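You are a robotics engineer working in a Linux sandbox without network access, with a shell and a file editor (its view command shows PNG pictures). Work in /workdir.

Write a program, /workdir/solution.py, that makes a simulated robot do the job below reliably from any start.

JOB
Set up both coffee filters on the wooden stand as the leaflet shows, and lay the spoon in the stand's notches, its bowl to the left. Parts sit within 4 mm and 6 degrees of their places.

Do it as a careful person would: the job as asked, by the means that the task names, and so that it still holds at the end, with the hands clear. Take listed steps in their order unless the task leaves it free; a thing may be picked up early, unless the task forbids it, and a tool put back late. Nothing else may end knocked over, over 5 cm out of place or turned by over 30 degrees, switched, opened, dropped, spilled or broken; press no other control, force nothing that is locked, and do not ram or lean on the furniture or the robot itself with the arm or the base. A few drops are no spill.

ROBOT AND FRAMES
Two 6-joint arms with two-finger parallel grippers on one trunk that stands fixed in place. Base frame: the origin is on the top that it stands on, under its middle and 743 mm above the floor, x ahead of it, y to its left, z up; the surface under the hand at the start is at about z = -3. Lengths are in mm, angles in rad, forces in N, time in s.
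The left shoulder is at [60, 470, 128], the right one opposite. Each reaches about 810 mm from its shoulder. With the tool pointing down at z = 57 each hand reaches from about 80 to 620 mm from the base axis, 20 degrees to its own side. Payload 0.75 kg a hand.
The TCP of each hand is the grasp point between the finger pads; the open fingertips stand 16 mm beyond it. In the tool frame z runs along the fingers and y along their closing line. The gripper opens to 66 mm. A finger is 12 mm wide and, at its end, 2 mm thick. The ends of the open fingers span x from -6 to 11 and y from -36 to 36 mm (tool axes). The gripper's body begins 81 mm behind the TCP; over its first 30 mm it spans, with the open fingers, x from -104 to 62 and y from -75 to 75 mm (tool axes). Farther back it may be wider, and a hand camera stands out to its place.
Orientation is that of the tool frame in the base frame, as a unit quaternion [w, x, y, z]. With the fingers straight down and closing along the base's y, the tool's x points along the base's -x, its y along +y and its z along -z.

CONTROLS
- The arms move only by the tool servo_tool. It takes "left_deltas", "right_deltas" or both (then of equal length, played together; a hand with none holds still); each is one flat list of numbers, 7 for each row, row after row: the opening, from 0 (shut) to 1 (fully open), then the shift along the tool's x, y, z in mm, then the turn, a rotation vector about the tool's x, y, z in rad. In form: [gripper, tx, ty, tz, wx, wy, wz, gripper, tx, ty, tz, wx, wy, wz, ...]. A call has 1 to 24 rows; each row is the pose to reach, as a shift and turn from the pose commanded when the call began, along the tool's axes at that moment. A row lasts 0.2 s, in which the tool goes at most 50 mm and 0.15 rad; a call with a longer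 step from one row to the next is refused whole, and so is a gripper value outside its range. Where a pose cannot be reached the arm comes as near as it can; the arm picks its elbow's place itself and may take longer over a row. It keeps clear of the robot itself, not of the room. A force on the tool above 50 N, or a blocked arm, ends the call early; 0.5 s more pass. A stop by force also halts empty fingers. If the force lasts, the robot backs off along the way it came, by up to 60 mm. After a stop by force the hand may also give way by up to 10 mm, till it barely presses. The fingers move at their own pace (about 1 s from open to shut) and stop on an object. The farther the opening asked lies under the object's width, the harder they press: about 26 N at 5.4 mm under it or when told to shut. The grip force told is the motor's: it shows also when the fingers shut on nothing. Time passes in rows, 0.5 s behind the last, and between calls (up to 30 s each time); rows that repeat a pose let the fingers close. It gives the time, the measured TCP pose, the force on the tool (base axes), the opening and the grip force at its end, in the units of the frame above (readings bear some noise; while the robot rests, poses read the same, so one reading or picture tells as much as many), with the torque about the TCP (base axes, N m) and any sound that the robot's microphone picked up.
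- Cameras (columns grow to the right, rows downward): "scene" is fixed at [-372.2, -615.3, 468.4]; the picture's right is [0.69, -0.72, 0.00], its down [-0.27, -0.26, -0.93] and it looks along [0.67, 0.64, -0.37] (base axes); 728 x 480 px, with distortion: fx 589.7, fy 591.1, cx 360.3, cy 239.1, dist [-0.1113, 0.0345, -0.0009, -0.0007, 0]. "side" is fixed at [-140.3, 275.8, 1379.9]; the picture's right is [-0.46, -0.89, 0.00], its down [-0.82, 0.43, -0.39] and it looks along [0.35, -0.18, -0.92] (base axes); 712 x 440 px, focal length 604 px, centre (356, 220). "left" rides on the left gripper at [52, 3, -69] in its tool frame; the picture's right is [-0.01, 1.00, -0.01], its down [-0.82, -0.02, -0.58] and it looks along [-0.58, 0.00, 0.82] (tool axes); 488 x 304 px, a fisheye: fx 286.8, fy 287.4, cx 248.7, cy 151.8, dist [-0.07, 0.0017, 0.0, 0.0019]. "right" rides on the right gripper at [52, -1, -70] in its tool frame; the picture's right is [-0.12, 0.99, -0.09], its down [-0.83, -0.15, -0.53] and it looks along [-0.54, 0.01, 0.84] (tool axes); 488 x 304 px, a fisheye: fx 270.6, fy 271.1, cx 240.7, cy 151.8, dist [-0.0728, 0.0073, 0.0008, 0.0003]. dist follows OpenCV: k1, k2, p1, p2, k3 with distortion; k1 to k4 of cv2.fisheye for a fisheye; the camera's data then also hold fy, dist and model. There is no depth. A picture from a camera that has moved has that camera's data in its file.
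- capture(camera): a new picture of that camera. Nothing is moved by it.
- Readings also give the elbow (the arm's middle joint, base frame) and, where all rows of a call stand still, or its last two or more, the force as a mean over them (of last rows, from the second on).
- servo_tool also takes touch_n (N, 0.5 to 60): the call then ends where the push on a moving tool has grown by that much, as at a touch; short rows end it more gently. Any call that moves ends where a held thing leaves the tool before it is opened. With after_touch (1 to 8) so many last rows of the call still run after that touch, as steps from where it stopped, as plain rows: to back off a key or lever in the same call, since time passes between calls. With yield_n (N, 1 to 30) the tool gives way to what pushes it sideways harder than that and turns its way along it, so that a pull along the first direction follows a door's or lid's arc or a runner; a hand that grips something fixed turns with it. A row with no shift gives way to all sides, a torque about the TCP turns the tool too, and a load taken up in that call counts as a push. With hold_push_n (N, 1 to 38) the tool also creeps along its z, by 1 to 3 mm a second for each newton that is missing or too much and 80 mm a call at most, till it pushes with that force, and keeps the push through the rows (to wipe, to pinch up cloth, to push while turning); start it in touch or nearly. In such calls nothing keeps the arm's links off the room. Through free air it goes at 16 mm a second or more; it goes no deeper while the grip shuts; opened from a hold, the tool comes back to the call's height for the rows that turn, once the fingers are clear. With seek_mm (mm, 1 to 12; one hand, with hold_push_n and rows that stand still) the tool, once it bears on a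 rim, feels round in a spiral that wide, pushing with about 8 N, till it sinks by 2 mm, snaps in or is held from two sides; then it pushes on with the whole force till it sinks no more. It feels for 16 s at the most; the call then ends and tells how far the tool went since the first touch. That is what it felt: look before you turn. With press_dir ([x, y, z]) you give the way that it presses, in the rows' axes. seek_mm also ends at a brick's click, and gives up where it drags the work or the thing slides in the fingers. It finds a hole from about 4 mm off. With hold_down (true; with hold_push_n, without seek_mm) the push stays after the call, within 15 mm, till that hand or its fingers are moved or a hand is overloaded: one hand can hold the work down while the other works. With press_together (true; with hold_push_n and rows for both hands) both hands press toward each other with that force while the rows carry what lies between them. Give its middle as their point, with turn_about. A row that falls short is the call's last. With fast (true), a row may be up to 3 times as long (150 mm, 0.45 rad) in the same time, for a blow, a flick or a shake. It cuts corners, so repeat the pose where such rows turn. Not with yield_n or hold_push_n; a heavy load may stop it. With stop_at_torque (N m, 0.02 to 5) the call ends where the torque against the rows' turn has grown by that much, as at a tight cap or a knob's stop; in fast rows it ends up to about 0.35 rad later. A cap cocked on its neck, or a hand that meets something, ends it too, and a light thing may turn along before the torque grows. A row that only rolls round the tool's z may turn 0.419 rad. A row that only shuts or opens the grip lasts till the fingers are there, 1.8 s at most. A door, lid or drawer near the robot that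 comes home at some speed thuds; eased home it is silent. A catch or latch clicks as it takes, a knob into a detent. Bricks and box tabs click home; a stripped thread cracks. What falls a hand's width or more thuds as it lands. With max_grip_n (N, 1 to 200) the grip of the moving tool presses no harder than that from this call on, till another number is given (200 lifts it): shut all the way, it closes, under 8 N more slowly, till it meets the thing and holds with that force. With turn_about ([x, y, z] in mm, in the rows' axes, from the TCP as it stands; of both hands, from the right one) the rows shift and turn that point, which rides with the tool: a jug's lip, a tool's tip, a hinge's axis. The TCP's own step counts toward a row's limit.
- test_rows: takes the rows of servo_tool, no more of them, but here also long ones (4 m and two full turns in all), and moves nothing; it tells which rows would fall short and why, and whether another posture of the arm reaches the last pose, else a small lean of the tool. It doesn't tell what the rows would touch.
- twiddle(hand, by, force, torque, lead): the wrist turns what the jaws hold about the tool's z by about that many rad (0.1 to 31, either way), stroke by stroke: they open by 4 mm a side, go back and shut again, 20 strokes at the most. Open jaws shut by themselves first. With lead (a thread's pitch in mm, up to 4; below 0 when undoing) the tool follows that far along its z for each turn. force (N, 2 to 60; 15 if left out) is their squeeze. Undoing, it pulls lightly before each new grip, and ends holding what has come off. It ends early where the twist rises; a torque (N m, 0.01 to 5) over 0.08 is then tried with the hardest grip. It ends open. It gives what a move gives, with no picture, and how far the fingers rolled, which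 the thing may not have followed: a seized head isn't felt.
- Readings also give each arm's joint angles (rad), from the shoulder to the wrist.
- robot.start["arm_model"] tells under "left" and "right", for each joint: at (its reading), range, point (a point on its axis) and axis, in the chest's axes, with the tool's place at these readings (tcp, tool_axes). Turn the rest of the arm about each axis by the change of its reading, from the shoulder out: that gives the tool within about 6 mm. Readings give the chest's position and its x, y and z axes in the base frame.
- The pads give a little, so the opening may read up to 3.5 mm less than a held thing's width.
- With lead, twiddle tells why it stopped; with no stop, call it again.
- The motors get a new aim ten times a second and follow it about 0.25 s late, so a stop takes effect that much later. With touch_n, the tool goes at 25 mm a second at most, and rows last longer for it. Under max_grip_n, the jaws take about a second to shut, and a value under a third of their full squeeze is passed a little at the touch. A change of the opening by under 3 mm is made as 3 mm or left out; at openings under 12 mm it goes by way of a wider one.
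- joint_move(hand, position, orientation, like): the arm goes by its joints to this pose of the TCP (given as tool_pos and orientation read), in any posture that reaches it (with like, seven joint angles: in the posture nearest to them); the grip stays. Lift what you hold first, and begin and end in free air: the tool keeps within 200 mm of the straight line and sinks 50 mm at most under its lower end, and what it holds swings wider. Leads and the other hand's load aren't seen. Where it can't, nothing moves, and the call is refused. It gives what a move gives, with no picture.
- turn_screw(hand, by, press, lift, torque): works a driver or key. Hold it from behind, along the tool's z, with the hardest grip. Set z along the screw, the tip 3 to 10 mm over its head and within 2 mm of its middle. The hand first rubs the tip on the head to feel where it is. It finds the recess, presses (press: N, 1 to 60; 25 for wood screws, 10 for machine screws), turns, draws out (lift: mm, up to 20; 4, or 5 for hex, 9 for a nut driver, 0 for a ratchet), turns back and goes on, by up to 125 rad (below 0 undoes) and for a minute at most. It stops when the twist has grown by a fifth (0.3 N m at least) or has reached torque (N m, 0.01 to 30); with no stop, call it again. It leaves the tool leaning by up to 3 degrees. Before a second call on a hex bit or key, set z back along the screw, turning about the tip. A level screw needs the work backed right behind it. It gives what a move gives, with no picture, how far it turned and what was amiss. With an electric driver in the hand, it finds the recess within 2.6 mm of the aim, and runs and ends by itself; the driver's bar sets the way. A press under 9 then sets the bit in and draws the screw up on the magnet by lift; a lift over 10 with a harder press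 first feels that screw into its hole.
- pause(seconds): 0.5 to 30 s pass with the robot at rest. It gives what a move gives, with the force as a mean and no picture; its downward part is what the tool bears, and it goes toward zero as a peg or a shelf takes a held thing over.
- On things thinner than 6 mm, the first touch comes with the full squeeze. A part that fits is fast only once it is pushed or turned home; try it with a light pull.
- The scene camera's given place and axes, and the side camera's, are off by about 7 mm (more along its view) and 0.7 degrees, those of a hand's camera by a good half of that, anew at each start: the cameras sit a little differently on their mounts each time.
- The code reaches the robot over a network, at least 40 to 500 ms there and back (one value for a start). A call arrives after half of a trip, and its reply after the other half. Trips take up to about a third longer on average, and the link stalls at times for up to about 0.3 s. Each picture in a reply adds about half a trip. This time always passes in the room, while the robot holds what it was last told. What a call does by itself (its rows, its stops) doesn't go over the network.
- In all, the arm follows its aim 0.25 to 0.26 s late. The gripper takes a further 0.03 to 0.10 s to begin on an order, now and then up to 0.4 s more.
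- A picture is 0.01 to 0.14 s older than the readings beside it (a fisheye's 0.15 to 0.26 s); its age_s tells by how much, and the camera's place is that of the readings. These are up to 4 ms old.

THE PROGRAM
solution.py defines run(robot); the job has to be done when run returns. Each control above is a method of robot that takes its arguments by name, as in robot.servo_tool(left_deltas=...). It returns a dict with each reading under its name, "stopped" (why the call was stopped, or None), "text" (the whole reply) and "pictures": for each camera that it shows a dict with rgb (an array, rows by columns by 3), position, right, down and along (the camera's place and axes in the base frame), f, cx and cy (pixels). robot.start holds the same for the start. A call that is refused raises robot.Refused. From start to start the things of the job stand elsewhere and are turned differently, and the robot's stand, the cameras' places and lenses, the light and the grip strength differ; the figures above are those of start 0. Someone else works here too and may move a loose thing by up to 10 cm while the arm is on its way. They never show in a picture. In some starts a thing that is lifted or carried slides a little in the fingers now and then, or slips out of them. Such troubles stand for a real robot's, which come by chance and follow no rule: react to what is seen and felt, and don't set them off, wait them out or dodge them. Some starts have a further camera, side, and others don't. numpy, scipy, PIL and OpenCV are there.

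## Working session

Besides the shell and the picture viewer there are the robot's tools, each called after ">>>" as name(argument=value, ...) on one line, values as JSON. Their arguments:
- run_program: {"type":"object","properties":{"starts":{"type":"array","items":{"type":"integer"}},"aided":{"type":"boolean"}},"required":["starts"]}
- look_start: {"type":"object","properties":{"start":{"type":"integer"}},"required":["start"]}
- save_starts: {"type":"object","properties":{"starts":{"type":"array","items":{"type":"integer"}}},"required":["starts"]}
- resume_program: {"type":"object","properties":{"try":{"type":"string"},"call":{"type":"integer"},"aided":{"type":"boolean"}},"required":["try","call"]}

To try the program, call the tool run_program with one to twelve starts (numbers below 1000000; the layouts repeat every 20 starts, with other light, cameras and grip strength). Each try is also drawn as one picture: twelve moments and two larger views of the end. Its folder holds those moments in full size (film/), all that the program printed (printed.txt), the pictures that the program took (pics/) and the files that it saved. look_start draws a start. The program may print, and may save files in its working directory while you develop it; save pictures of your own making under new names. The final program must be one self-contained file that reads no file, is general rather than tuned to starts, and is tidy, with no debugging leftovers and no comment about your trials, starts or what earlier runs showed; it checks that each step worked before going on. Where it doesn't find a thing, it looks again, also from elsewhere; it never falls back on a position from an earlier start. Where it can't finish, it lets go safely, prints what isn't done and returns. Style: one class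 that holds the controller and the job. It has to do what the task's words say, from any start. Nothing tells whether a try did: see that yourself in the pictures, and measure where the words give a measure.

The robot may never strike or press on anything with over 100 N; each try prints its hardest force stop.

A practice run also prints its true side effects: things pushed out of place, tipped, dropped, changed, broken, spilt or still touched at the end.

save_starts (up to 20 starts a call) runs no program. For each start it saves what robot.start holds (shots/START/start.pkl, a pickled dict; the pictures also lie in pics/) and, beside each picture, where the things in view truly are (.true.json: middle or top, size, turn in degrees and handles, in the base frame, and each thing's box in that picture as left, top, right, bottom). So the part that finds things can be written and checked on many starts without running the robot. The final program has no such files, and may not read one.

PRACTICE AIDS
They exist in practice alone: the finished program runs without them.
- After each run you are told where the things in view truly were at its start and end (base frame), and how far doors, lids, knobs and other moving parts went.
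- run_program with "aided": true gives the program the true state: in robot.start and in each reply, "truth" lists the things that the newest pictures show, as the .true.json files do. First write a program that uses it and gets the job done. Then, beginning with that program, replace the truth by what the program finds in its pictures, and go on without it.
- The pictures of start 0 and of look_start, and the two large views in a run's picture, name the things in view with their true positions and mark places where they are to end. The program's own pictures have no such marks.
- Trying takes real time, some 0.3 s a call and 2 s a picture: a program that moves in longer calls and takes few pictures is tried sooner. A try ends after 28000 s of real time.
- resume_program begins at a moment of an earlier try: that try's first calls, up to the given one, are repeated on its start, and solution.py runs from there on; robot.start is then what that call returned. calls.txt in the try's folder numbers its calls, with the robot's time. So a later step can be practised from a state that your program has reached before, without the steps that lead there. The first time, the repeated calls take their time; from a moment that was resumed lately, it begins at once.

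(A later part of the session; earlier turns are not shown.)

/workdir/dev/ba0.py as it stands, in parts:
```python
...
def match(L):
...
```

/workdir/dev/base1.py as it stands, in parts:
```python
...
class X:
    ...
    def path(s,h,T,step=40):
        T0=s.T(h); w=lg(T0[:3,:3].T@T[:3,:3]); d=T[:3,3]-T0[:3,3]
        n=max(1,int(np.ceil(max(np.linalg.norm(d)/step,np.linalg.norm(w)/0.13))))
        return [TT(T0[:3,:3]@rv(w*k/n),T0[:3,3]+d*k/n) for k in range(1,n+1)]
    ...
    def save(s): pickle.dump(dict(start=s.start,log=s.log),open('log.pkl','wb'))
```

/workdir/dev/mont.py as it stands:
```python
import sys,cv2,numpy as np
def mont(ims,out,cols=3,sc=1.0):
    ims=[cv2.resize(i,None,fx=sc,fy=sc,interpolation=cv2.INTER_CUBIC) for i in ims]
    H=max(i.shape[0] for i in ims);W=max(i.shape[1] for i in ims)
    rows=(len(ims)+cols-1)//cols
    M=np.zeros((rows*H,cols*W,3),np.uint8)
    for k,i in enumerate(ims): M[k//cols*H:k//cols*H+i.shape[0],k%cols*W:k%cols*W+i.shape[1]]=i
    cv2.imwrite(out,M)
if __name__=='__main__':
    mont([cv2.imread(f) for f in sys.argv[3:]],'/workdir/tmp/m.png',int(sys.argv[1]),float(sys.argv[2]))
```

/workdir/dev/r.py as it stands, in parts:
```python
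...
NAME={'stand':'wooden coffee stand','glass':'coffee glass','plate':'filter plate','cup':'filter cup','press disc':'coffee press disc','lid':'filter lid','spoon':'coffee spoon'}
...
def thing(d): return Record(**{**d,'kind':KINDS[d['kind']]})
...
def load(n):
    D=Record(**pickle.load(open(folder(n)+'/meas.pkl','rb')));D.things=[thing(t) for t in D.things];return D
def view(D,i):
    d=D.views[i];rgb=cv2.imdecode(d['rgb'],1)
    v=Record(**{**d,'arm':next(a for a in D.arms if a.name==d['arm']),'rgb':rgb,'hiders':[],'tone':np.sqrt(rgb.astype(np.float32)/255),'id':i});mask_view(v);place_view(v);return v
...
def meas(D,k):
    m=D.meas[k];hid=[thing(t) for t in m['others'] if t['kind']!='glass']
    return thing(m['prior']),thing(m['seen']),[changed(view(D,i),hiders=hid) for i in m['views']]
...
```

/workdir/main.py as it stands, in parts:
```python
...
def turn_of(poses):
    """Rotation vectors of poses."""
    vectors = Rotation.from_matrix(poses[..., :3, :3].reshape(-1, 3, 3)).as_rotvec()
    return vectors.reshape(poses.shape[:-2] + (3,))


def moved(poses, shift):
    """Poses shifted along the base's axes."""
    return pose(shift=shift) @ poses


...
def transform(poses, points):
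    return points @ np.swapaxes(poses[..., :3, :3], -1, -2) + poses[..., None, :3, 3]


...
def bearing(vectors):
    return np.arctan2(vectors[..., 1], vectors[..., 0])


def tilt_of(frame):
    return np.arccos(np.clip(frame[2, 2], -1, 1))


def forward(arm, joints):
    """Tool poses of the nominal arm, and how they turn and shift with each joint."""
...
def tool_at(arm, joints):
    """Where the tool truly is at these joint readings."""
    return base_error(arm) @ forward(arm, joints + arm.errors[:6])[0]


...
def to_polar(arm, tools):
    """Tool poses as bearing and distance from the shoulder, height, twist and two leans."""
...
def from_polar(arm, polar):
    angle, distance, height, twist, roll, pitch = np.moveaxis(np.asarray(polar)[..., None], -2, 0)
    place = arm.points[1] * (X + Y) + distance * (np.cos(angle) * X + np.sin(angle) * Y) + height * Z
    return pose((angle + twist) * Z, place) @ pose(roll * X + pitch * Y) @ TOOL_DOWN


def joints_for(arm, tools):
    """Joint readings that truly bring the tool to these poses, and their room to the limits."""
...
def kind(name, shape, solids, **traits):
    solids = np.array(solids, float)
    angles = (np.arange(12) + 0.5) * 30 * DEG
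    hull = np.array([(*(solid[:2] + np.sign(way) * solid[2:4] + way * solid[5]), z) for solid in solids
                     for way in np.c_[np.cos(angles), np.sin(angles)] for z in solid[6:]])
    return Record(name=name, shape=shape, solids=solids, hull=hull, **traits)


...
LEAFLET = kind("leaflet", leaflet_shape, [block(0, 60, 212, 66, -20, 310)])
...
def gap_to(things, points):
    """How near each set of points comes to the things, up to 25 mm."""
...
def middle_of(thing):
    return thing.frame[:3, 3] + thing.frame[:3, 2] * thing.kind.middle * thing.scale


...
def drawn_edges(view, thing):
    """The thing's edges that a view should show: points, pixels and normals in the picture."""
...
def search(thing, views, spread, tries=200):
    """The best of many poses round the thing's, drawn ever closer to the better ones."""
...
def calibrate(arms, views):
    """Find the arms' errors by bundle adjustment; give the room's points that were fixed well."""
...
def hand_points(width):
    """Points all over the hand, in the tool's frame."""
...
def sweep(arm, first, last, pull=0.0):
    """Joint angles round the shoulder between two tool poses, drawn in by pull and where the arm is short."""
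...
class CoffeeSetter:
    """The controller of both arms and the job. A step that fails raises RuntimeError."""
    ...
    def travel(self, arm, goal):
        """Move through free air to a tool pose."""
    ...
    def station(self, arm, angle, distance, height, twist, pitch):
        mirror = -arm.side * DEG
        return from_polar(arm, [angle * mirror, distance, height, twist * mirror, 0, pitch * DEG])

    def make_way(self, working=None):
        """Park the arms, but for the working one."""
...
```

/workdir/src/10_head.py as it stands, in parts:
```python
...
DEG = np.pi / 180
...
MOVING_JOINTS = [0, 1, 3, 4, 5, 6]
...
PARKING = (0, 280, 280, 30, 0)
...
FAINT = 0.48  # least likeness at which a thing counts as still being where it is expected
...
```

```bash
cd /workdir; grep -h SURVEY runs/027_*/log.txt | sed 's/  */ /g;s/SURVEY stand \[.*\]//'; ./lg 27_28 | grep -A7 -m1 "PICK cup left"; ./lg 27_28 | grep -A9 -m1 "PICK disc left"; ./lg 27_28 | grep creepFAIL | head -12; echo; ./lg 27_27 | grep -E "FAIL|STOP|SOUND" 
```

```text
 108  -91 s 0.947 like 0.98 li1.08 pl1.06 li1.06 cu0.96 cu0.94 sp0.82 pr0.82 pl0.80 pr0.77 gl1.04 gl1.03
 318  -93 s 0.983 like 1.04 li1.04 pr1.01 pl0.99 cu0.98 cu0.89 gl1.19 pl0.85 pr0.81 sp0.78 gl1.08 li0.66
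 108  -92 s 0.930 like 1.04 li1.10 cu1.02 cu0.98 pr0.98 li0.98 pl0.91 pl0.89 sp0.87 gl1.07 pr0.77 gl0.87
 108  -86 s 1.056 like 1.07 sp1.04 pl0.99 li0.99 li0.99 cu0.98 pr0.97 pr0.97 cu0.95 pl0.82 gl1.04 gl0.85
 108  -97 s 1.030 like 1.05 li1.09 pl1.01 cu1.00 pl0.98 li0.98 cu0.94 pr0.93 pr0.89 gl1.12 sp0.78 gl1.04
 108  -86 s 0.938 like 0.99 li1.06 cu0.98 cu0.95 sp0.94 pr0.92 li0.89 pr0.85 pl0.79 pl0.75 gl1.01 gl0.91
 108  -94 s 1.046 like 1.07 pl1.11 pr1.04 li1.02 cu1.01 pl1.00 sp1.00 pr0.98 li0.97 cu0.96 gl0.96 gl0.93
 108  -82 s 0.987 like 1.00 cu0.99 li0.97 pl0.94 pr0.91 cu0.91 li0.88 pl0.87 pr0.86 sp0.85 gl1.14 gl0.81
 108  84 s 0.923 like 0.98 pr1.08 li1.06 pl1.04 pr1.02 sp1.00 cu1.00 li0.97 cu0.91 pl0.87 gl1.04 gl0.97
 108  -89 s 1.074 like 1.09 pl1.12 pr1.04 sp1.03 cu1.02 li1.02 li1.02 pr1.01 cu0.95 pl0.90 gl1.11 gl1.07
 108  -91 s 0.949 like 0.96 pl1.07 li1.06 li1.01 cu0.96 cu0.95 pr0.86 pr0.82 pl0.78 gl1.03 sp0.74 gl1.02
515 PICK cup left [175.1 -101.4 -8.1] tilt 1 polar [-78.6 579.6 50.4 3.8 -0.8 -21.2]
523 meas cup [84] like 1.03 d [-0.9 -0.1 1.6] tilt 0.8>0.5
526 meas cup [84, 85] like 1.05 d [0. 0.3 0.5] tilt 0.5>0.3
532 creep 6 from [0.2 0.4 -15.5] to [-0.6 -0.4 -1.1] j3 73
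540 creep 8 from [-0.6 -0.4 -19.6] to [0. 0.3 -0.3] j3 74
541 grip 0 -> 51.5 16.8 [0.7 0.5 -1.4]
542 lift 25 n1 went [-0. -1.8 20.6]
544 meas cup [86] like 1.06 d [1.3 -0.6 0.6] tilt 2.0>2.3
815 PICK disc left [203.4 459.7 -8.] tilt 0 polar [-3.5 146.4 32.2 33.9 0.3 -0.]
819 meas disc [123] like 1.16 d [0.2 -0.2 1.] tilt 0.3>1.6
823 meas disc [123, 124] like 1.12 d [-0.2 -0.1 -0.] tilt 1.6>0.3
845 creepFAIL 22 from [0. -0.9 -46.6] to [0.1 0.3 -11.7] j3 154
847 grip 17 -> 17.2 0.2 [0.4 -0.2 1.1]
848 lift 31 n1 went [2.7 0.4 34.6]
848 FAIL pick the fingers missed the disc
856 meas stand [125, 126] like 0.77 d [-0.2 -0.2 -0.3] tilt 0.0>0.0
864 meas cup [127, 128] like 1.04 d [0.3 -0.1 0.1] tilt 0.5>0.4
873 meas cup [129, 130] like 0.88 d [-0.1 0.3 0.3] tilt 0.6>1.1
626 creepFAIL 9 from [0.5 -1.3 -12.4] to [-0.1 0. -5.9] j3 148
677 creepFAIL 7 from [0. 0.8 -26.5] to [0. 0.8 -26.5] j3 148
725 creepFAIL 12 from [-0.3 -0.5 -15.5] to [0.1 0.1 -7.] j3 148
845 creepFAIL 22 from [0. -0.9 -46.6] to [0.1 0.3 -11.7] j3 154
902 creepFAIL 21 from [-2.2 -0.8 -45.1] to [-0.1 0.1 -11.9] j3 154
961 creepFAIL 23 from [0.4 0.1 -50.9] to [-0.4 -0.3 -12.8] j3 154
1020 creepFAIL 23 from [1.4 -1.1 -53.2] to [-0.6 0.1 -12.6] j3 154
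1077 creepFAIL 21 from [1.1 -0.3 -52.6] to [0.5 0.1 -16.2] j3 154
1136 creepFAIL 23 from [-0.1 1.8 -50.3] to [-0.1 0.1 -11.5] j3 154
1203 creepFAIL 31 from [1.7 -2.5 -51.7] to [-0.6 -0.5 -10.5] j3 154

836 FAIL set_up the disc does not sit right
994 STOP stopped in row 20 (right hand): the held thing left the tool; the commanded pose is now the measured 
1245 FAIL lower the lid was not where it should be
```

```bash
cd /workdir; ./lg 27_28 600 800 | grep -vE "meas (stand|plate|glass)"; cd dev; python3 - <<'E'
from r import *
D=load('27_28')
print(np.round(D.arms[0].limits/DEG).tolist())
for t in D.trace:
    if 820<=t[0]<=846: print(t[0],t[2],np.array(t[3]),(np.array(t[4])[MOVING_JOINTS]/DEG),np.array(t[5]))
E
```

```text
600 lift 39 n1 went [0. 1.3 37.5]
600 placed off [-0.9 0.3 0.8] polar [-49.7 565.6 183.3 12.9 -2.5 -24.8]
610 meas cup [90, 91] like 0.94 d [-0.2 1.6 -0.] tilt 0.0>0.2
610 DONE cup [54.5 17.5 85.] tilt 0.2 calls 95
610 PICK cup left [192.8 376.9 -4.5] tilt 18 polar [-37.6 153.1 51.7 36.2 0.6 -4.3]
614 meas cup [92] like 0.99 d [0.5 -0.7 0.7] tilt 18.3>13.0
617 meas cup [92, 93] like 1.04 d [0.4 -0.8 4.] tilt 13.0>14.7
626 creepFAIL 9 from [0.5 -1.3 -12.4] to [-0.1 0. -5.9] j3 148
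628 grip 64 -> 64.0 0.0 [0. 0. 0.]
629 lift 44 n1 went [0.7 0.2 47.4]
629 FAIL pick the fingers missed the cup
655 meas cup [98, 99] like 0.89 d [0.1 -0.4 -0.7] tilt 0.2>0.8
655 PICK cup left [191. 375.8 -0.6] tilt 15 polar [-37.7 155.5 56.2 36.3 1.1 -0.7]
659 meas cup [100] like 1.02 d [-0.2 0.3 -1.8] tilt 14.7>11.9
662 meas cup [100, 101] like 1.06 d [0.3 -0.2 1.8] tilt 11.9>14.9
670 creep 8 from [1. -0.1 -13.6] to [0. 0.8 -1.9] j3 148
677 creepFAIL 7 from [0. 0.8 -26.5] to [0. 0.8 -26.5] j3 148
679 grip 64 -> 64.0 0.1 [-0. -0.2 -0.]
680 lift 44 n1 went [0.7 -0.8 48.2]
680 FAIL pick the fingers missed the cup
706 meas cup [106, 107] like 0.87 d [0.3 -0.2 1.1] tilt 0.8>0.1
706 PICK cup left [191.3 375.8 -0.5] tilt 15 polar [-37.6 155.5 56.2 36.3 0.9 -0.9]
710 meas cup [108] like 1.01 d [-0.1 -0.2 -0.8] tilt 14.9>13.8
713 meas cup [108, 109] like 1.03 d [-0. 0.1 0.8] tilt 13.8>14.9
725 creepFAIL 12 from [-0.3 -0.5 -15.5] to [0.1 0.1 -7.] j3 148
727 grip 64 -> 64.0 0.0 [0. 0. 0.]
728 lift 44 n1 went [1.4 -0.6 48.1]
728 FAIL pick the fingers missed the cup
754 meas cup [114, 115] like 0.88 d [-0.2 0. -0.7] tilt 0.1>0.6
754 PICK cup left [191.1 375.4 -0.5] tilt 15 polar [-38.2 156.2 56.2 22.3 4.4 -0.3]
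758 meas cup [116] like 1.03 d [-0.2 -0.1 -0.6] tilt 14.9>13.4
761 meas cup [116, 117] like 1.03 d [0. 0. 0.6] tilt 13.4>14.8
767 creep 6 from [-0.9 0. -15.3] to [0.6 -0.2 -0.1] j3 148
777 creep 10 from [0.6 -0.2 -24.6] to [-0.1 0.2 -0.3] j3 151
778 grip 0 -> 51.8 15.9 [-0.6 -0.2 -0.9]
779 lift 25 n1 went [0.7 -0.9 26.5]
781 meas cup [118] like 1.04 d [0.1 -0.2 0.] tilt 15.7>15.4
786 meas cup [119] like 0.92 d [-0.1 -0.2 -0.2] tilt 1.9>1.4
790 creep 4 from [1.5 -1.2 -6.8] to [-0.3 0.2 0.4] j3 63
[[-172.0, 172.0], [-101.0, 67.0], [29.0, 175.0], [-172.0, 172.0], [17.0, 123.0], [-172.0, 172.0]]
820 20 [198.6 457.7  91.3] [ -0.1 -35.8 148.5   3.9  70.5  29.6] [-0.1 -0.3  5.5]
821 1 [198.5 457.7  91.2] [ -0.1 -35.8 148.5   3.9  70.4  29.6] [-0.1 -0.5  5.5]
822 3 [198.5 457.7  91.2] [ -0.1 -35.8 148.5   3.9  70.4  29.6] [ 0.  -0.1  4.3]
824 2 [199.  457.6  89.1] [ -0.2 -35.6 148.9   3.9  69.8  29.5] [0.1 0.8 4.5]
825 2 [197.9 456.9  86.1] [ -0.3 -35.3 149.3   4.3  69.3  29.5] [0.1 0.7 4. ]
826 2 [198.4 456.4  84.4] [ -0.1 -34.9 149.5   4.3  68.8  29.6] [-0.4 -1.   5.7]
827 2 [199.1 456.6  82.1] [ -0.2 -34.5 149.8   4.3  68.1  29.5] [ 0.3 -1.2  4.8]
828 2 [198.6 456.8  78.9] [ -0.2 -34.2 150.3   4.3  67.3  29.5] [ 0.3 -0.3  4.6]
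829 2 [198.4 456.6  77. ] [ -0.2 -34.  150.6   4.3  66.8  29.4] [ 0.2 -1.3  6.1]
830 2 [198.6 458.   74.2] [ -0.7 -33.6 150.9   4.3  66.1  28.9] [ 0.5 -0.6  6.1]
831 2 [199.1 457.9  72.1] [ -0.6 -33.3 151.2   4.3  65.5  28.9] [-0.3  0.8  5. ]
832 2 [197.9 457.1  70.3] [ -0.3 -33.2 151.6   4.3  65.1  29.1] [0.4 1.  5.5]
833 2 [198.9 457.5  68.1] [ -0.3 -32.7 151.7   4.3  64.4  29.1] [0.6 0.4 5.7]
834 2 [198.4 457.   64.8] [ -0.2 -32.4 152.3   4.3  63.5  29.1] [-0.1  2.3  5.6]
835 2 [197.9 457.4  62.8] [ -0.3 -32.1 152.6   4.3  63.   29. ] [-0.3 -1.   5.2]
836 2 [198.  457.7  59.9] [ -0.4 -31.7 153.    4.3  62.1  28.8] [-0.2  0.   5.4]
837 2 [198.1 456.8  57.1] [ -0.1 -31.4 153.4   4.4  61.1  29.5] [0.5 0.3 5.3]
838 2 [198.2 457.2  56.4] [ -0.1 -31.3 153.6   4.4  60.8  29.5] [0.2 0.8 6. ]
839 2 [198.2 457.2  56.4] [ -0.1 -31.3 153.6   4.4  60.8  29.5] [0.7 0.1 4.9]
840 2 [198.2 457.2  56.4] [ -0.1 -31.3 153.6   4.4  60.8  29.5] [0.1 0.2 4.4]
841 2 [198.2 457.2  56.4] [ -0.1 -31.3 153.6   4.4  60.8  29.5] [-0.3  0.9  4.8]
842 2 [198.2 457.2  56.4] [ -0.1 -31.3 153.6   4.4  60.8  29.5] [ 0.3 -0.1  5.6]
843 2 [198.2 457.2  56.4] [ -0.1 -31.3 153.6   4.4  60.8  29.5] [-0.6  1.2  5.7]
844 2 [198.2 457.2  56.4] [ -0.1 -31.3 153.6   4.4  60.8  29.5] [ 0.1 -0.7  4.8]
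845 2 [198.2 457.2  56.4] [ -0.1 -31.3 153.6   4.4  60.8  29.5] [-0.5  1.1  5.7]
846 2 [199.  457.1  56.6] [ -0.2 -31.6 153.6   4.5  60.7  29.3] [ 6.5 -0.1 -0.1]
```

```bash
cd /workdir; cat > dev/hook_self.py <<'E'

import pickle
def run(robot):
    c=CoffeeSetter(robot);out=[]
    for arm in c.arms:
        d=to_polar(arm,tool_at(arm,arm.joints));d[1:3]=PARKING[1:3];c.travel(arm,from_polar(arm,d))
    c.make_way()
    arm=c.arms[0];here=forward(arm,arm.joints+arm.lead)[0]
    for ang in (0,-40,-85):
      for h in (25,60):
        for tw in (0,35,90,135,170,-90):
          for p in (-15,0,15,30):
            R=np.arange(250,105,-10)
            T=from_polar(arm,[[ang*DEG,r,h,tw*DEG,0,p*DEG] for r in R]);dl=inv(here)@T
            rows=np.c_[np.full(len(T),.5),dl[:,:3,3],turn_of(dl)]
            try: r=robot.test_rows(left_deltas=rows.ravel().tolist())
            except robot.Refused as e: r={'text':'REF '+str(e)}
            out.append((ang,h,tw,p,R,{k:v for k,v in r.items() if k!='pictures'}))
    pickle.dump((arm,out),open('self.pkl','wb'));print(out[1][-1])
E
./mk dev/hook_self.py
```

```text
(no output)
```

>>> run_program(starts=[28], aided=true)

```text
start 28: the program ran to its end; ended at 27 s after 149 calls; force stops 0; side effects: none; picture: runs/028_start28/film.png
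truly, at the start (base frame, mm): wooden coffee stand middle [398.0, 88.0, 13.0], turned -82.0 degrees; coffee glass middle [411.0, 260.0, 37.0], turned -80.0 degrees; filter plate middle [380.0, 354.0, 11.0], turned 54.0 degrees; filter cup middle [176.0, 376.0, 24.0], turned 44.0 degrees; coffee press disc middle [195.0, 460.0, 7.0], turned -83.0 degrees; filter lid middle [279.0, 248.0, 14.0], turned -79.0 degrees; coffee glass middle [399.0, -344.0, 27.0], turned -179.0 degrees; filter plate middle [509.0, -260.0, 8.0], turned -16.0 degrees; filter cup middle [169.0, -100.0, 19.0], turned -54.0 degrees; coffee press disc middle [464.0, -168.0, 17.0], turned 137.0 degrees; filter lid middle [296.0, -123.0, 14.0], turned 124.0 degrees; coffee spoon middle [270.0, 73.0, 19.0], turned -79.0 degrees; white board middle [348.0, 78.0, -4.0], turned -87.0 degrees; spoon rest middle [274.0, 52.0, 11.0], turned -80.0 degrees; coffee set leaflet middle [595.0, 133.0, 124.0], turned -86.0 degrees; red gift box left lid wing middle [281.0, -763.0, -7.0], turned to 0.0 degrees (shut 90.0, open 0.0)
truly, at the end (base frame, mm): wooden coffee stand middle [398.0, 88.0, 13.0], turned -82.0 degrees; coffee glass middle [411.0, 260.0, 37.0], turned -80.0 degrees; filter plate middle [380.0, 354.0, 11.0], turned 54.0 degrees; filter cup middle [176.0, 376.0, 24.0], turned 44.0 degrees; coffee press disc middle [195.0, 460.0, 7.0], turned -83.0 degrees; filter lid middle [279.0, 248.0, 14.0], turned -79.0 degrees; coffee glass middle [399.0, -344.0, 27.0], turned -179.0 degrees; filter plate middle [509.0, -260.0, 8.0], turned -16.0 degrees; filter cup middle [169.0, -100.0, 19.0], turned -54.0 degrees; coffee press disc middle [464.0, -168.0, 17.0], turned 137.0 degrees; filter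 lid middle [296.0, -123.0, 14.0], turned 124.0 degrees; coffee spoon middle [270.0, 73.0, 19.0], turned -79.0 degrees; red gift box left lid wing middle [281.0, -763.0, -7.0], turned to 0.0 degrees (shut 90.0, open 0.0); red gift box left back ear middle [202.0, -760.0, -7.0], turned to 0.0 degrees (shut 90.0, open 0.0); red gift box left wall top middle [123.0, -720.0, -7.0], turned to -0.0 degrees (shut 90.0, open 0.0)
truly, parts that move: red gift box left lid wing turns from 90 (shut) to 0 (open) degrees: 0 at the start, 0 to 0 on the way, 0 at the end; red gift box left back ear turns from 90 (shut) to 0 (open) degrees: 0 at the start, 0 to 0 on the way, 0 at the end; red gift box left wall top turns from 90 (shut) to 0 (open) degrees: -0 at the start, -0 to -0 on the way, -0 at the end
)", 'left hand would fall short': "row 13, 14, 15 (row 13: the arm would meet the robot's body; short by 7.0 mm and 0.0 rad; no clear posture reaches the last pose from here)", 'truth': [{'name': 'wooden coffee stand', 'centre': [398.0, 88.0, 13.0], 'size': [217.0, 128.0, 24.0], 'yaw': -82.0, 'tilt': 0, 'foot_top_z': [1.0, 25.0]}, {'name': 'coffee glass', 'centre': [411.0, 260.0, 37.0], 'size': [57.0, 56.0, 71.0], 'yaw': -80.0, 'tilt': 0, 'foot_top_z': [1.0, 72.0]}, {'name': 'filter plate', 'centre': [380.0, 354.0, 11.0], 'size': [81.0, 81.0, 19.0], 'yaw': 54.0, 'tilt': 0, 'foot_top_z': [1.0, 20.0]}, {'name': 'filter cup', 'centre': [176.0, 376.0, 24.0], 'size': [53.0, 52.0, 55.0], 'yaw': 44.0, 'tilt': 14, 'foot_top_z': [-12.0, 60.0]}, {'name': 'coffee press disc', 'centre': [195.0, 460.0, 7.0], 'size': [44.0, 44.0, 32.0], 'yaw': -83.0, 'tilt': 0, 'foot_top_z': [-8.0, 23.0]}, {'name': 'filter lid', 'centre': [279.0, 248.0, 14.0], 'size': [58.0, 58.0, 25.0], 'yaw': -79.0, 'tilt':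 0, 'foot_top_z': [1.0, 26.0]}, {'name': 'coffee glass', 'centre': [399.0, -344.0, 27.0], 'size': [57.0, 56.0, 71.0], 'yaw': -179.0, 'tilt': 0, 'foot_top_z': [-8.0, 63.0]}, {'name': 'filter plate', 'centre': [509.0, -260.0, 8.0], 'size': [81.0, 81.0, 19.0], 'yaw': -16.0, 'tilt': 20, 'foot_top_z': [-16.0, 33.0]}, {'name': 'filter cup', 'centre': [169.0, -100.0, 19.0], 'size': [53.0, 52.0, 55.0], 'yaw': -54.0, 'tilt': 0, 'foot_top_z': [-8.0, 47.0]}, {'name': 'coffee press disc', 'centre': [464.0, -168.0, 17.0], 'size': [44.0, 44.0, 32.0], 'yaw': 137.0, 'tilt': 0, 'foot_top_z': [1.0, 33.0]}, {'name': 'filter lid', 'centre': [296.0, -123.0, 14.0], 'size': [58.0, 58.0, 25.0], 'yaw': 124.0, 'tilt': 0, 'foot_top_z': [1.0, 26.0]}, {'name': 'coffee spoon', 'centre': [270.0, 73.0, 19.0], 'size': [133.0, 21.0, 10.0], 'yaw': -79.0, 'tilt': 0, 'foot_top_z': [14.0, 24.0]}, {'name': 'red gift box left lid wing', 'centre': [281.0, -763.0, -7.0], 'handles': [[289.0, -742.0, -7.0]], 'moves': 'turns', 'axis': [1.0, 0.06, 0.0], 'pivot': [281.0, -785.0, -7.0], 'now': 0.0, 'shut_open': [90.0, 0.0]}, {'name': 'red gift box left back ear', 'centre': [202.0, -760.0, -7.0], 'handles': [[198.0, -745.0, -7.0]], 'moves': 'turns', 'axis': [1.0, 0.06, 0.0], 'pivot': [206.0, -781.0, -7.0], 'now': 0.0, 'shut_open': [90.0, 0.0]}, {'name': 'red gift box left wall top', 'centre': [123.0, -720.0, -7.0], 'moves': 'turns', 'axis': [1.0, 0.06, 0.0], 'pivot': [123.0, -724.0, -7.0], 'now': -0.0, 'shut_open': [90.0, 0.0]}]}
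```

```bash
cd /workdir; ./mk dev/log.py; cd dev; python3 - <<'E'
from r import *
import re
arm,out=pickle.load(open('/workdir/runs/028_start28/self.pkl','rb'))
print({k:v for k,v in out[1][-1].items() if k!='truth'})
print([{k:v for k,v in o[-1].items() if k!='truth'} for o in out if 'left hand would fall short' not in o[-1]][:1])
T={}
for ang,h,tw,p,R,r in out:
    s=r.get('left hand would fall short')
    if s is None or not re.match(r'row (\d+)',s): v='  -  ' if 'REF' not in r['text'] else ' REF '
    else: v=f"{R[int(re.match(r'row (\d+)',s)[1])-1]:4d}"+('b' if 'body' in s else '?')
    T.setdefault((ang,h,p),[]).append(v)
print('first bad radius; twist 0,35,90,135,170,-90')
for k in T:
    if k[0]!=-40: print(k,''.join(T[k]))
print(set(re.search(r': (.*?);',o[-1].get('left hand would fall short',': ;'))[1] for o in out))
E
```

```text
{'stopped': None, 'text': "left hand would fall short: row 13, 14, 15 (row 13: the arm would meet the robot's body; short by 7.0 mm and 0.0 rad; no clear posture reaches the last pose from here)", 'left hand would fall short': "row 13, 14, 15 (row 13: the arm would meet the robot's body; short by 7.0 mm and 0.0 rad; no clear posture reaches the last pose from here)"}
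[]
first bad radius; twist 0,35,90,135,170,-90
(0, 25, -15)  170b 170b 160b 150b 250? 160b
(0, 25, 0)  130b 160b 160b 160b 250? 160b
(0, 25, 15)  120b 150b 160b 170b 250? 160b
(0, 25, 30)  110b 130b 170b 190b 250? 170b
(0, 60, -15)  130b 150b 150b 140b 250? 160b
(0, 60, 0)  120b 140b 150b 150b 250? 150b
(0, 60, 15)  120b 140b 160b 150b 250? 150b
(0, 60, 30)  120b 140b 160b 170b 250? 160b
(-85, 25, -15)  180b 160b 160b 150b 120b 160b
(-85, 25, 0)  130b 150b 160b 160b 140b 160b
(-85, 25, 15)  110b 140b 160b 170b 190b 160b
(-85, 25, 30)  110b 120b 170b 190b 250b 170b
(-85, 60, -15)  120b 140b 160b 140b 110b 150b
(-85, 60, 0)  120b 130b 150b 150b 120b 150b
(-85, 60, 15)  110b 130b 150b 160b 150b 160b
(-85, 60, 30)  120b 120b 150b 170b 210b 160b
{"the arm would meet the robot's body", 'joint 6 at its end (1 is at the shoulder)'}
```

```bash
cd /workdir/dev; python3 - <<'E'
from r import *
import re
arm,out=pickle.load(open('/workdir/runs/028_start28/self.pkl','rb'))
P=hand_points(33)
for ang,h,tw,p,R,r in out:
    s=r['left hand would fall short'];m=re.match(r'row (\d+)',s)
    if not m or 'body' not in s or ang!=-85 or tw==-90: continue
    sh=float(re.search(r'short by ([\d.]+)',s)[1]);rr=R[int(m[1])-1]+min(sh,10)
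    T=from_polar(arm,[ang*DEG,rr,h,tw*DEG,0,p*DEG]);Q=transform(T,P)-arm.points[1]*(X+Y);d=norm(Q[:,:2],axis=1)+np.maximum(Q[:,2]-180,0)*3;i=d.argmin()
    print(h,tw,p,f'r{rr:.0f} d{d[i]:.0f} z{Q[i,2]:.0f} j3 {joints_for(arm,T)[0][2]/DEG:.0f}',end=' | ' if p<30 else '\n')
E
```

```text
25 0 -15 r184 d100 z98 j3 161 | 25 0 0 r134 d72 z117 j3 160 | 25 0 15 r120 d78 z107 j3 154 | 25 0 30 r118 d98 z115 j3 147
25 35 -15 r170 d90 z169 j3 161 | 25 35 0 r156 d100 z117 j3 156 | 25 35 15 r145 d103 z107 j3 151 | 25 35 30 r130 d106 z115 j3 147
25 90 -15 r169 d94 z129 j3 153 | 25 90 0 r168 d93 z124 j3 154 | 25 90 15 r167 d92 z127 j3 153 | 25 90 30 r174 d100 z102 j3 150
25 135 -15 r159 d95 z144 j3 149 | 25 135 0 r168 d95 z160 j3 154 | 25 135 15 r178 d86 z112 j3 158 | 25 135 30 r200 d92 z95 j3 160
25 170 -15 r126 d48 z144 j3 153 | 25 170 0 r147 d41 z160 j3 157 | 25 170 15 r198 d60 z128 j3 158 | 25 170 30 r260 d101 z90 j3 157
60 0 -15 r130 d46 z133 j3 163 | 60 0 0 r124 d62 z152 j3 156 | 60 0 15 r120 d78 z142 j3 150 | 60 0 30 r124 d104 z150 j3 143
60 35 -15 r149 d73 z149 j3 159 | 60 35 0 r140 d85 z152 j3 154 | 60 35 15 r136 d94 z142 j3 149 | 60 35 30 r130 d106 z150 j3 144
60 90 -15 r165 d90 z164 j3 150 | 60 90 0 r160 d85 z159 j3 151 | 60 90 15 r158 d83 z162 j3 151 | 60 90 30 r157 d84 z137 j3 150
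60 135 -15 r150 d87 z179 j3 147 | 60 135 0 r159 d88 z175 j3 151 | 60 135 15 r167 d75 z147 j3 156 | 60 135 30 r179 d71 z130 j3 159
60 170 -15 r120 d43 z179 j3 150 | 60 170 0 r130 d24 z175 j3 156 | 60 170 15 r160 d22 z163 j3 159 | 60 170 30 r217 d58 z125 j3 161
```

```bash
cd /workdir/dev; python3 - <<'E'
from r import *
import re
arm,out=pickle.load(open('/workdir/runs/028_start28/self.pkl','rb'))
good,bad=[],[]
for ang,h,tw,p,R,r in out:
    s=r['left hand would fall short'];m=re.match(r'row (\d+)',s)
    if not m or 'body' not in s: continue
    T=from_polar(arm,[[ang*DEG,rr,h,tw*DEG,0,p*DEG] for rr in R]);k=int(m[1])-1
    good+=list(T[:k]);bad+=list(T[k:k+3])
good,bad=np.array(good),np.array(bad)
jg,jb=(joints_for(arm,T)[0][:,2]/DEG for T in (good,bad))
for name,P in dict(rail=np.array(list(product((-32,25),(-75,-37,0,37,75),(-87,)))),ends=np.array(list(product((-32,25),(-75,75),(-87,)))),line=np.array(list(product((0,),(-75,-37,0,37,75),(-87,))))).items():
    dg,db=(norm((transform(T,P)-arm.points[1])[...,:2],axis=-1).min(1) for T in (good,bad))
    for J in (152,154,156):
        thr=db[jb<J].max();print(name,J,f'thr {thr:.0f} good lost',((dg<thr)|(jg>J)).sum(),'of',len(good))
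# nearest parts to a shoulder over the layouts
for n in range(20):
    T=[t for f in glob.glob(f'/workdir/shots/{n}/pics/*.true.json') for t in (lambda d:d if isinstance(d,list) else d.get('things',[]))(json.load(open(f))) if t['name'] in NAME.values()]
    o={(t['name'].split()[-1],round(np.hypot(t['centre'][0]-60,abs(t['centre'][1])-470))) for t in T};o=[x for x in o if x[1]<185]
    if o: print(n,o,end='; ')
E
```

```text
rail 152 thr 142 good lost 599 of 1338
rail 154 thr 142 good lost 578 of 1338
rail 156 thr 142 good lost 568 of 1338
ends 152 thr 160 good lost 789 of 1338
ends 154 thr 160 good lost 775 of 1338
ends 156 thr 160 good lost 765 of 1338
line 152 thr 164 good lost 671 of 1338
line 154 thr 164 good lost 648 of 1338
line 156 thr 164 good lost 636 of 1338
0 [('glass', 179), ('plate', 177)]; 2 [('disc', 155)]; 3 [('glass', 177)]; 4 [('plate', 178), ('lid', 151)]; 6 [('cup', 170)]; 8 [('cup', 150), ('disc', 135)]; 12 [('lid', 183)]; 13 [('disc', 142)]; 16 [('glass', 157)]; 18 [('lid', 165)]; 19 [('lid', 148), ('lid', 170)]; 
```

```bash
cd /workdir/dev; cat plan.py | head -60; python3 - <<'E'
from r import *
import re
arm,out=pickle.load(open('/workdir/runs/028_start28/self.pkl','rb'))
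good,bad,I=[],[],[]
for ang,h,tw,p,R,r in out:
    s=r['left hand would fall short'];m=re.match(r'row (\d+)',s)
    if not m or 'body' not in s: continue
    T=from_polar(arm,[[ang*DEG,rr,h,tw*DEG,0,p*DEG] for rr in R]);k=int(m[1])-1
    good+=list(T[:k]);bad+=list(T[k:k+1]);I.append((ang,h,tw,p,R[k]))
good,bad=np.array(good),np.array(bad)
jg,jb=(joints_for(arm,T)[0][:,2]/DEG for T in (good,bad))
P=hand_points(0)
dg,db=(norm((transform(T,P)-arm.points[1])[...,:2],axis=-1).min(1) for T in (good,bad))
for i in np.argsort(-db)[:6]: print(I[i],round(db[i]),round(jb[i]))
E
```

```text
from r import *
import os
def truth(s):
    T={}
    for f in glob.glob(f'/workdir/shots/{s}/pics/*.true.json'):
        for t in json.load(open(f))['things']: T[(t['name'],tuple(t['centre']))]=t
    return list(T.values())
def world(s):
    st=pickle.load(open(f'/workdir/shots/{s}/start.pkl','rb'));c=CoffeeSetter(Record(start=st));T=truth(s)
    S=next(t for t in T if t['name']==NAME['stand']);sc=S['size'][0]/220
    def mk(t,k): return Record(kind=k,scale=sc,frame=pose(t['yaw']*DEG*Z,t['centre'])@pose(shift=-sc*np.array(CEN[k.name])))
    c.stand=mk(S,STAND);c.parts=[mk(t,k) for k in STACK+[SPOON] for t in T if t['name']==NAME[k.name]]
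    L=next(t for t in T if t['name']=='coffee set leaflet');room=pose(L['yaw']*DEG*Z,(*L['centre'][:2],c.stand.frame[2,3]-9.5))@pose(shift=-98*Y)
    c.fixtures+=[Record(kind=LEAFLET,frame=room@pose(-30*DEG*X),scale=1),Record(kind=ROOM,frame=room,scale=1)]+[changed(p,kind=SPOON_REST) for p in c.parts if p.kind is SPOON]
    return c
if __name__=='__main__':
  for s in map(int,sys.argv[1:]):
    c=world(s);o=[]
    for sort in [*chain(*zip(STACK, STACK)), SPOON]:
        try: m=c.next_move(sort)
        except RuntimeError as e:
            o.append(sort.name[:2]+'!!');side=int(len(c.stacks[0])>len(c.stacks[1]));m=Record(part=next(p for p in c.parts if p.kind is sort and all(p is not q for q in chain(*c.stacks))),side=side,seat=c.seat(sort,side),arm=None)
            if sort is SPOON:
                t=plan_move(c.arms,m.part,m.part.frame@pose(np.pi*Z),c.things(m.part));o.append(f'flip{t.cost:.0f}');m.part.frame=t.seat;m=changed(plan_move(c.arms,m.part,m.seat,c.things(m.part)),side=0)
        if m.arm:
            o.append(f'{sort.name[:2]}{m.arm.name[0].upper()}{m.cost:.0f}')
            if sort is SPOON:
                f=place_options(m.arm,m.part,m.hold[None],m.seat,c.things(m.part))[0][0];o.append(f'lean{np.arcsin(-m.hold[0,2])/DEG:.0f} roll{turn_of(inv(m.seat)@f)[0]/DEG:.0f} q{(joints_for(m.arm,f@m.hold)[0]/DEG).round().astype(int)[2:]}')
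        m.part.frame=m.seat;c.stacks[m.side].append(m.part)
    print(s,c.stand.frame[:2,3].astype(int),f'{c.stand.scale:.2f}',' '.join(o),flush=True)
(0, 60, 35, 30, np.int64(140)) 116 142
(-40, 25, 35, 30, np.int64(140)) 116 145
(-40, 60, 35, 30, np.int64(140)) 116 142
(0, 25, 35, 15, np.int64(150)) 108 150
(0, 25, 35, 30, np.int64(130)) 106 147
(-40, 25, 35, 0, np.int64(160)) 104 155
```

```bash
cd /workdir/dev; python3 - <<'E'
from r import *
D=load('27_24')
for t in D.trace[-6:]: print(t[0],t[1],t[2],np.array(t[3]),(np.array(t[4])[MOVING_JOINTS]/DEG))
st=pickle.load(open('/workdir/shots/24/start.pkl','rb'));c=CoffeeSetter(Record(start=st))
for arm in D.arms:
    start=tool_at(arm,arm.joints);print(arm.name,arm.parked,to_polar(arm,start)/[DEG,1,1,DEG,DEG,DEG],[(t.kind.name,round(float(g),1)) for t in D.things if (g:=gap_to([t],transform(start,hand_points(66))))<25])
    goal=c.station(arm,*PARKING)
    top=max(start[2,3],goal[2,3]);high=[moved(t,(top-t[2,3])*Z) for t in (start,goal)]
    legs=np.array([sweep(arm,start,high[0]),sweep(arm,*high,0),sweep(arm,high[1],goal)])
    print(gap_to(D.things,transform(tool_at(arm,legs),hand_points(66))).min(1),np.abs(np.diff(legs,axis=1)).max(1))
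E
```

```text
399 right 20 [266.3 -86.7 218.7] [ 61.6  14.7  72.4   0.3  92.3 -79.1]
400 right 18 [279.6 -82.6 213. ] [  57.5   24.    60.     6.8  104.7 -137. ]
401 right 3 [280.  -82.9 212.9] [  57.5   24.    60.     6.6  104.7 -137. ]
403 right 20 [ 315.  -130.9  279.7] [  49.7   19.8   53.5    7.8  112.7 -122.9]
404 right 20 [ 361.3 -418.6  279.2] [  9.  -10.9  92.3   1.1  96.6 -49.4]
405 right 13 [ 337.2 -474.1  278.5] [ -0.6 -15.1  96.4  -0.3  98.3 -31.3]
left False [  0.3 282.5 275.  -30.5  -1.6   0.1] [('table and wall', -1.3)]
[-1.3 -1.3  3.8] [[0. 0. 0. 0. 0. 0.]
 [0. 0. 0. 0. 0. 0.]
 [0. 0. 0. 0. 0. 0.]]
right True [ -0.5 278.2 278.9  30.7   1.1  -0.7] []
[25. 25. 25.] [[0. 0. 0. 0. 0. 0.]
 [0. 0. 0. 0. 0. 0.]
 [0. 0. 0. 0. 0. 0.]]
```

```bash
cd /workdir/dev; cat > lf.py <<'E'
from r import *
for f in sorted(glob.glob('/workdir/runs/02[567]_*')):
    n=f[15:17]+'_'+f.split('start')[-1];D=load(n);L=next(t for t in D.things if t.kind is LEAFLET);T=next(t for t in D.start if 'leaflet' in t['name'])
    W=[t for t in D.end if 'switch' in t['name']]
    print(n,(np.array(T['centre'])-L.frame[:3,3])[:2].round(),f"yaw {bearing(L.frame[:3,0])/DEG:.0f}/{T['yaw']:.0f} tilt {tilt_of(L.frame)/DEG:.0f}",f"wall {W[0]['centre'][0]-L.frame[0,3]:.0f}" if W else '',end=' | ')
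E
python3 lf.py
```

```text
25_11 [102.  11.] yaw -83/-83 tilt 30  | 25_13 [96. 12.] yaw -85/-84 tilt 30  | 25_6 [95. 10.] yaw -87/-87 tilt 30 wall 198 | 25_9 [102.  -3.] yaw -93/-93 tilt 30  | 26_11 [102.   9.] yaw -83/-83 tilt 30  | 26_12 [100.  13.] yaw -84/-84 tilt 31  | 26_14 [100.  15.] yaw -84/-83 tilt 30  | 26_16 [ 99. -10.] yaw -93/-94 tilt 30  | 26_17 [92.  6.] yaw -87/-87 tilt 30 wall 167 | 26_18 [95. -7.] yaw -94/-94 tilt 30  | 26_19 [98. -4.] yaw -91/-91 tilt 30 wall 245 | 26_2 [100.  -5.] yaw -94/-94 tilt 30  | 27_19 [97. -4.] yaw -91/-91 tilt 30 wall 244 | 27_20 [107. -11.] yaw -95/-95 tilt 30 wall 263 | 27_21 [97. -5.] yaw -92/-92 tilt 30 wall 243 | 27_23 [98.  8.] yaw -84/-85 tilt 30 wall 194 | 27_24 [ 68. 252.] yaw -78/-95 tilt 37 wall 213 | 27_25 [103.   5.] yaw -89/-89 tilt 30 wall 217 | 27_27 [95.  2.] yaw -93/-93 tilt 30  | 27_28 [92.  9.] yaw -86/-86 tilt 30  | 27_30 [93.  8.] yaw -85/-85 tilt 30 wall 163 | 27_35 [96. 12.] yaw -83/-83 tilt 30  | 27_39 [99. -3.] yaw -91/-91 tilt 30 wall 246 | 
```

```bash
cd /workdir/dev; cat > pts.py <<'E'
from r import *
import os
for n in sys.argv[1:]:
    if os.path.exists(f'/workdir/tmp/pts_{n}.npy'): continue
    D=load(n);V=[view(D,i) for i in range(32)];np.save(f'/workdir/tmp/pts_{n}.npy',calibrate(D.arms,V))
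E
(python3 pts.py 27_24 27_19 27_20 27_21 27_23 27_25 25_6 25_9 25_13 26_11 26_12 & python3 pts.py 27_27 27_28 27_30 27_35 27_39 26_14 26_16 26_17 26_18 26_2; wait); python3 - <<'E'
from r import *
ims=[]
for n in ('27_24','27_20'):
    P=np.load(f'/workdir/tmp/pts_{n}.npy');im=np.full((330,700,3),255,np.uint8)
    for p in P[P[:,2]>12]: cv2.circle(im,(int(350-p[1]/2.5),int(330-(p[0]-100)/2.5)),1,(int(np.clip(255-p[2],0,255)),0,int(np.clip(p[2],0,255))),-1)
    ims.append(im);print(len(P))
D=load('27_24');v=view(D,4)
ims=[np.hstack([im,cv2.resize(view(D,i).rgb[::-1,::-1,::-1],(480,330))]) for im,i in zip(ims,(0,16))]
cv2.imwrite('/workdir/tmp/m.png',np.vstack(ims))
E
```

```text
353
177
```

View /workdir/tmp/m.png

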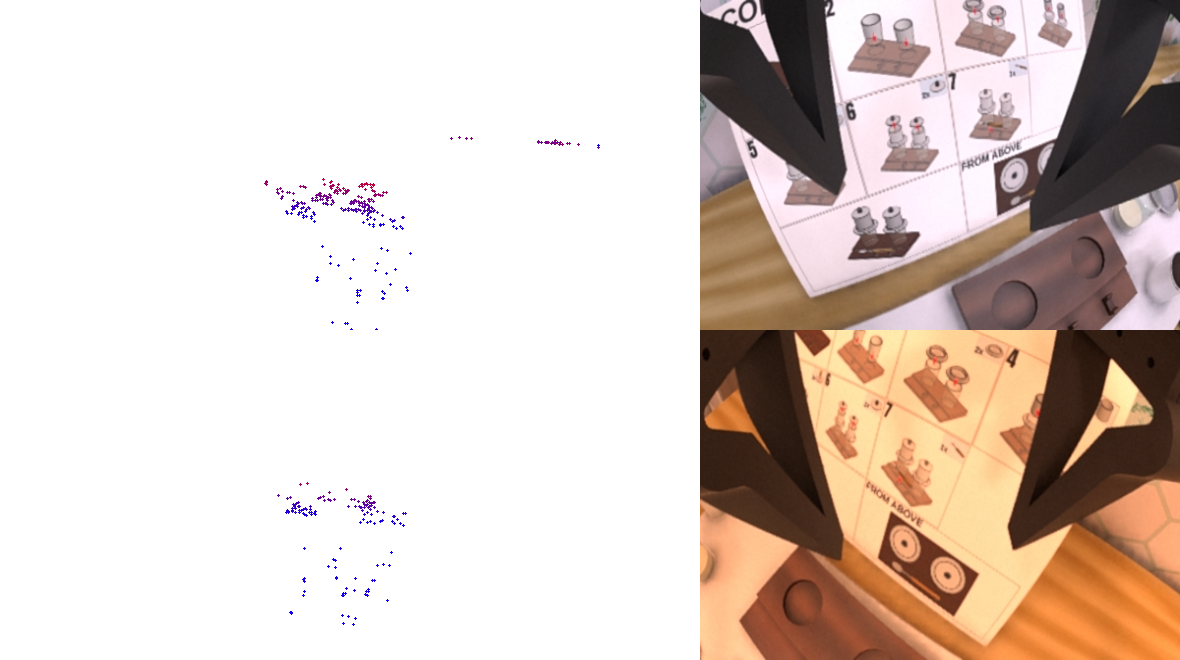

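```bash
cd /workdir
./lg 27_30 | awk '/PICK cup/{f=1} f' | grep -E "PICK|LOWERED|land|DONE|FAIL|STOP|placed" | head -44 | cut -c1-90; echo; ./lg 27_27 960 1250 | grep -vE "creep" | cut -c1-100
```

```text
475 PICK cup right [249.7 -234.8 4.7] tilt 1 polar [51.1 302.4 60.1 -5.8 0. -7.9]
530 land 14 off [0. 0.1 0.7] [-9.0, -9.4, 0.1]
532 LOWERED cup [0.7 0.8 0.4] tilt 0.3
535 placed off [0.8 0.8 0.4] polar [44.6 506.4 170. -4.6 -0.1 -7.3]
542 DONE cup [56.7 18.7 85.1] tilt 0.4 calls 67
542 PICK cup left [325.3 168.2 5.1] tilt 0 polar [-48.7 397.1 60.9 3.7 -0.1 -27.8]
587 land 7 off [-0.7 -0.2 0.8] [-9.2, 12.0, -1.7]
589 LOWERED cup [-0.6 -0.4 1.] tilt 1.5
592 placed off [-0.7 -0.4 1.] polar [-52.8 600.6 175.6 3.6 -0.1 -29.9]
600 DONE cup [-55.7 17.7 85.4] tilt 0.2 calls 58
600 PICK disc right [382.1 96.1 6.7] tilt 1 polar [60.9 641.5 42.5 149.1 -0.3 34.5]
683 land 23 off [0.8 -0. 1.9] [-4.2, -7.1, 13.3]
683 LOWERED disc [0.8 0. 1.9] tilt 0.8
687 placed off [0.8 -0. 1.9] polar [44.9 486.2 169. 157.8 -3.6 36.9]
695 FAIL set_up the disc does not sit right
718 PICK disc right [416. -117.2 102.8] tilt 0 polar [44.7 502. 142. -34.6 -0.1 -7.2]
772 land 6 off [-0.6 -1.2 -1.6] [-11.8, -10.9, -2.9]
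772 LOWERED disc [1.2 -0.5 -1.6] tilt 1.8
775 placed off [-0.6 -1.2 -1.6] polar [44.5 502.9 167.6 -34.3 1.5 -8.6]
782 DONE disc [57.2 17. 103.1] tilt 0.3 calls 64
782 PICK disc left [130.4 224.9 -3.5] tilt 0 polar [-74.6 264.6 33.3 -15.7 0. 27.8]
846 land 12 off [0.1 -1.1 2.5] [-8.9, 9.0, 4.1]
846 LOWERED disc [0.4 1. 2.5] tilt 1.2
850 placed off [0.1 -1.1 2.5] polar [-52.4 595.6 172.4 168.3 0.1 30.]
862 DONE disc [-56.4 18.3 103.4] tilt 0.5 calls 80
862 PICK lid right [467.9 -367.5 -4.3] tilt 1 polar [14.1 421.3 27.1 -13.3 0.2 -7.6]
902 land 6 off [-1.1 -0.7 0.7] [-10.6, -10.0, -5.0]
904 LOWERED lid [-0.9 -0.9 0.2] tilt 2.1
907 placed off [-1. -0.8 0.2] polar [44.5 501. 196.4 -50.2 1.4 -8.8]
914 FAIL set_up the lid does not sit right
961 PICK cup right [404.7 -115.9 80.5] tilt 12 polar [44.8 501.3 135.1 -50.7 -0.3 -1.7]
1200 FAIL pick the cup was not where it should be
1340 PICK cup right [424.5 -129.2 78.1] tilt 14 polar [44.5 504.9 131.8 -34.4 -13.9 -10.]
1369 FAIL pick the cup was not where it should be
1401 FAIL set_up the cup does not sit right
1424 PICK cup right [404.9 -118. 77.8] tilt 18 polar [44.7 505.9 131.6 24.4 13.1 -9.]
1665 FAIL pick the cup was not where it should be

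970 grip 0 -> 15.7 15.8 [-2.1 0.7 -1.7]
971 lift 25 n1 went [0.5 0.1 26.1]
973 meas lid [115] like 0.98 d [-1.7 0.8 -0.2] tilt 0.5>0.5
978 meas lid [116] like 0.85 d [-0. 0. -0.] tilt 1.5>1.4
978 meas stand [116] like 0.41 d [-0.7 -1.5 0.4] tilt 0.0>0.0
978 meas glass [116] like 0.00 d [0. 0. 0.] tilt 0.1>0.1
978 meas plate [116] like 0.00 d [0. 0. 0.] tilt 1.8>1.8
978 meas cup [116] like 0.00 d [0. 0. 0.] tilt 0.6>0.6
978 meas disc [116] like 0.00 d [0. 0. 0.] tilt 0.7>0.7
989 meas stand [117, 118] like 0.92 d [-0.1 -0.3 -0.3] tilt 0.0>0.0
994 STOP stopped in row 20 (right hand): the held thing left the tool; the commanded pose is now the
996 meas lid [119] like 0.52 d [-0.1 0.2 1.8] tilt 1.3>35.3
998 grip 29 -> 29.0 0.1 [0.4 0.5 -0.9]
999 lift 34 n1 went [-18.3 -22.7 27.7]
1028 meas lid [125, 126] like 0.48 d [2.4 -4.7 0.7] tilt 0.0>5.5
1035 meas lid [127, 128] like 0.72 d [-0.9 -6.2 3.9] tilt 0.0>5.2
1245 FAIL lower the lid was not where it should be
```

```bash
cd /workdir/dev; cat > cs.py <<'E'
from r import *
import re
rng=np.random.default_rng(0);F=[]
for f in sorted(glob.glob('/workdir/runs/02[567]_*')):
    n=f[15:17]+'_'+f.split('start')[-1];D=load(n);o=[]
    for k,m in enumerate(D.meas):
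        if m['prior']['kind']=='stand' and len(m['views'])==1 and not m['held']:
            held=D.meas[k-1]['prior']['kind'];G=[x for x in D.meas[k:k+6] if x['views']==m['views']]
            d=lambda x:norm(middle_of(thing(x['seen']))-middle_of(thing(x['prior'])))
            if not any(x['seen']['likeness']>FAINT and d(x)<2 for x in G):
                p,s,vs=meas(D,k);load_=[t for t in vs[0].hiders if t.kind.name==held]
                o.append(f"{held[-4:]}:v{m['views'][0]} {m['seen']['likeness']:.2f}/{d(m):.1f}/n{len(drawn_edges(vs[0],p)[0])}")
    if o: print(n,' '.join(o[:4]))
E
python3 cs.py
```

```text
25_11 cup:v67 0.00/0.0/n0 disc:v92 0.00/0.0/n5 lid:v109 0.59/7.4/n65 poon:v287 0.60/3.7/n56
25_13 late:v61 0.41/1.9/n26
25_6 lid:v117 0.46/4.1/n45
25_9 disc:v94 0.33/2.0/n75 disc:v111 0.41/1.5/n60 lid:v133 0.34/1.5/n78
26_12 poon:v130 0.81/3.8/n100
26_16 cup:v117 0.17/7.2/n95
27_27 late:v61 0.80/2.3/n54 cup:v71 0.49/2.3/n52 lid:v116 0.41/1.7/n60 lid:v272 0.39/3.7/n55
27_28 lass:v46 0.44/0.7/n175
```

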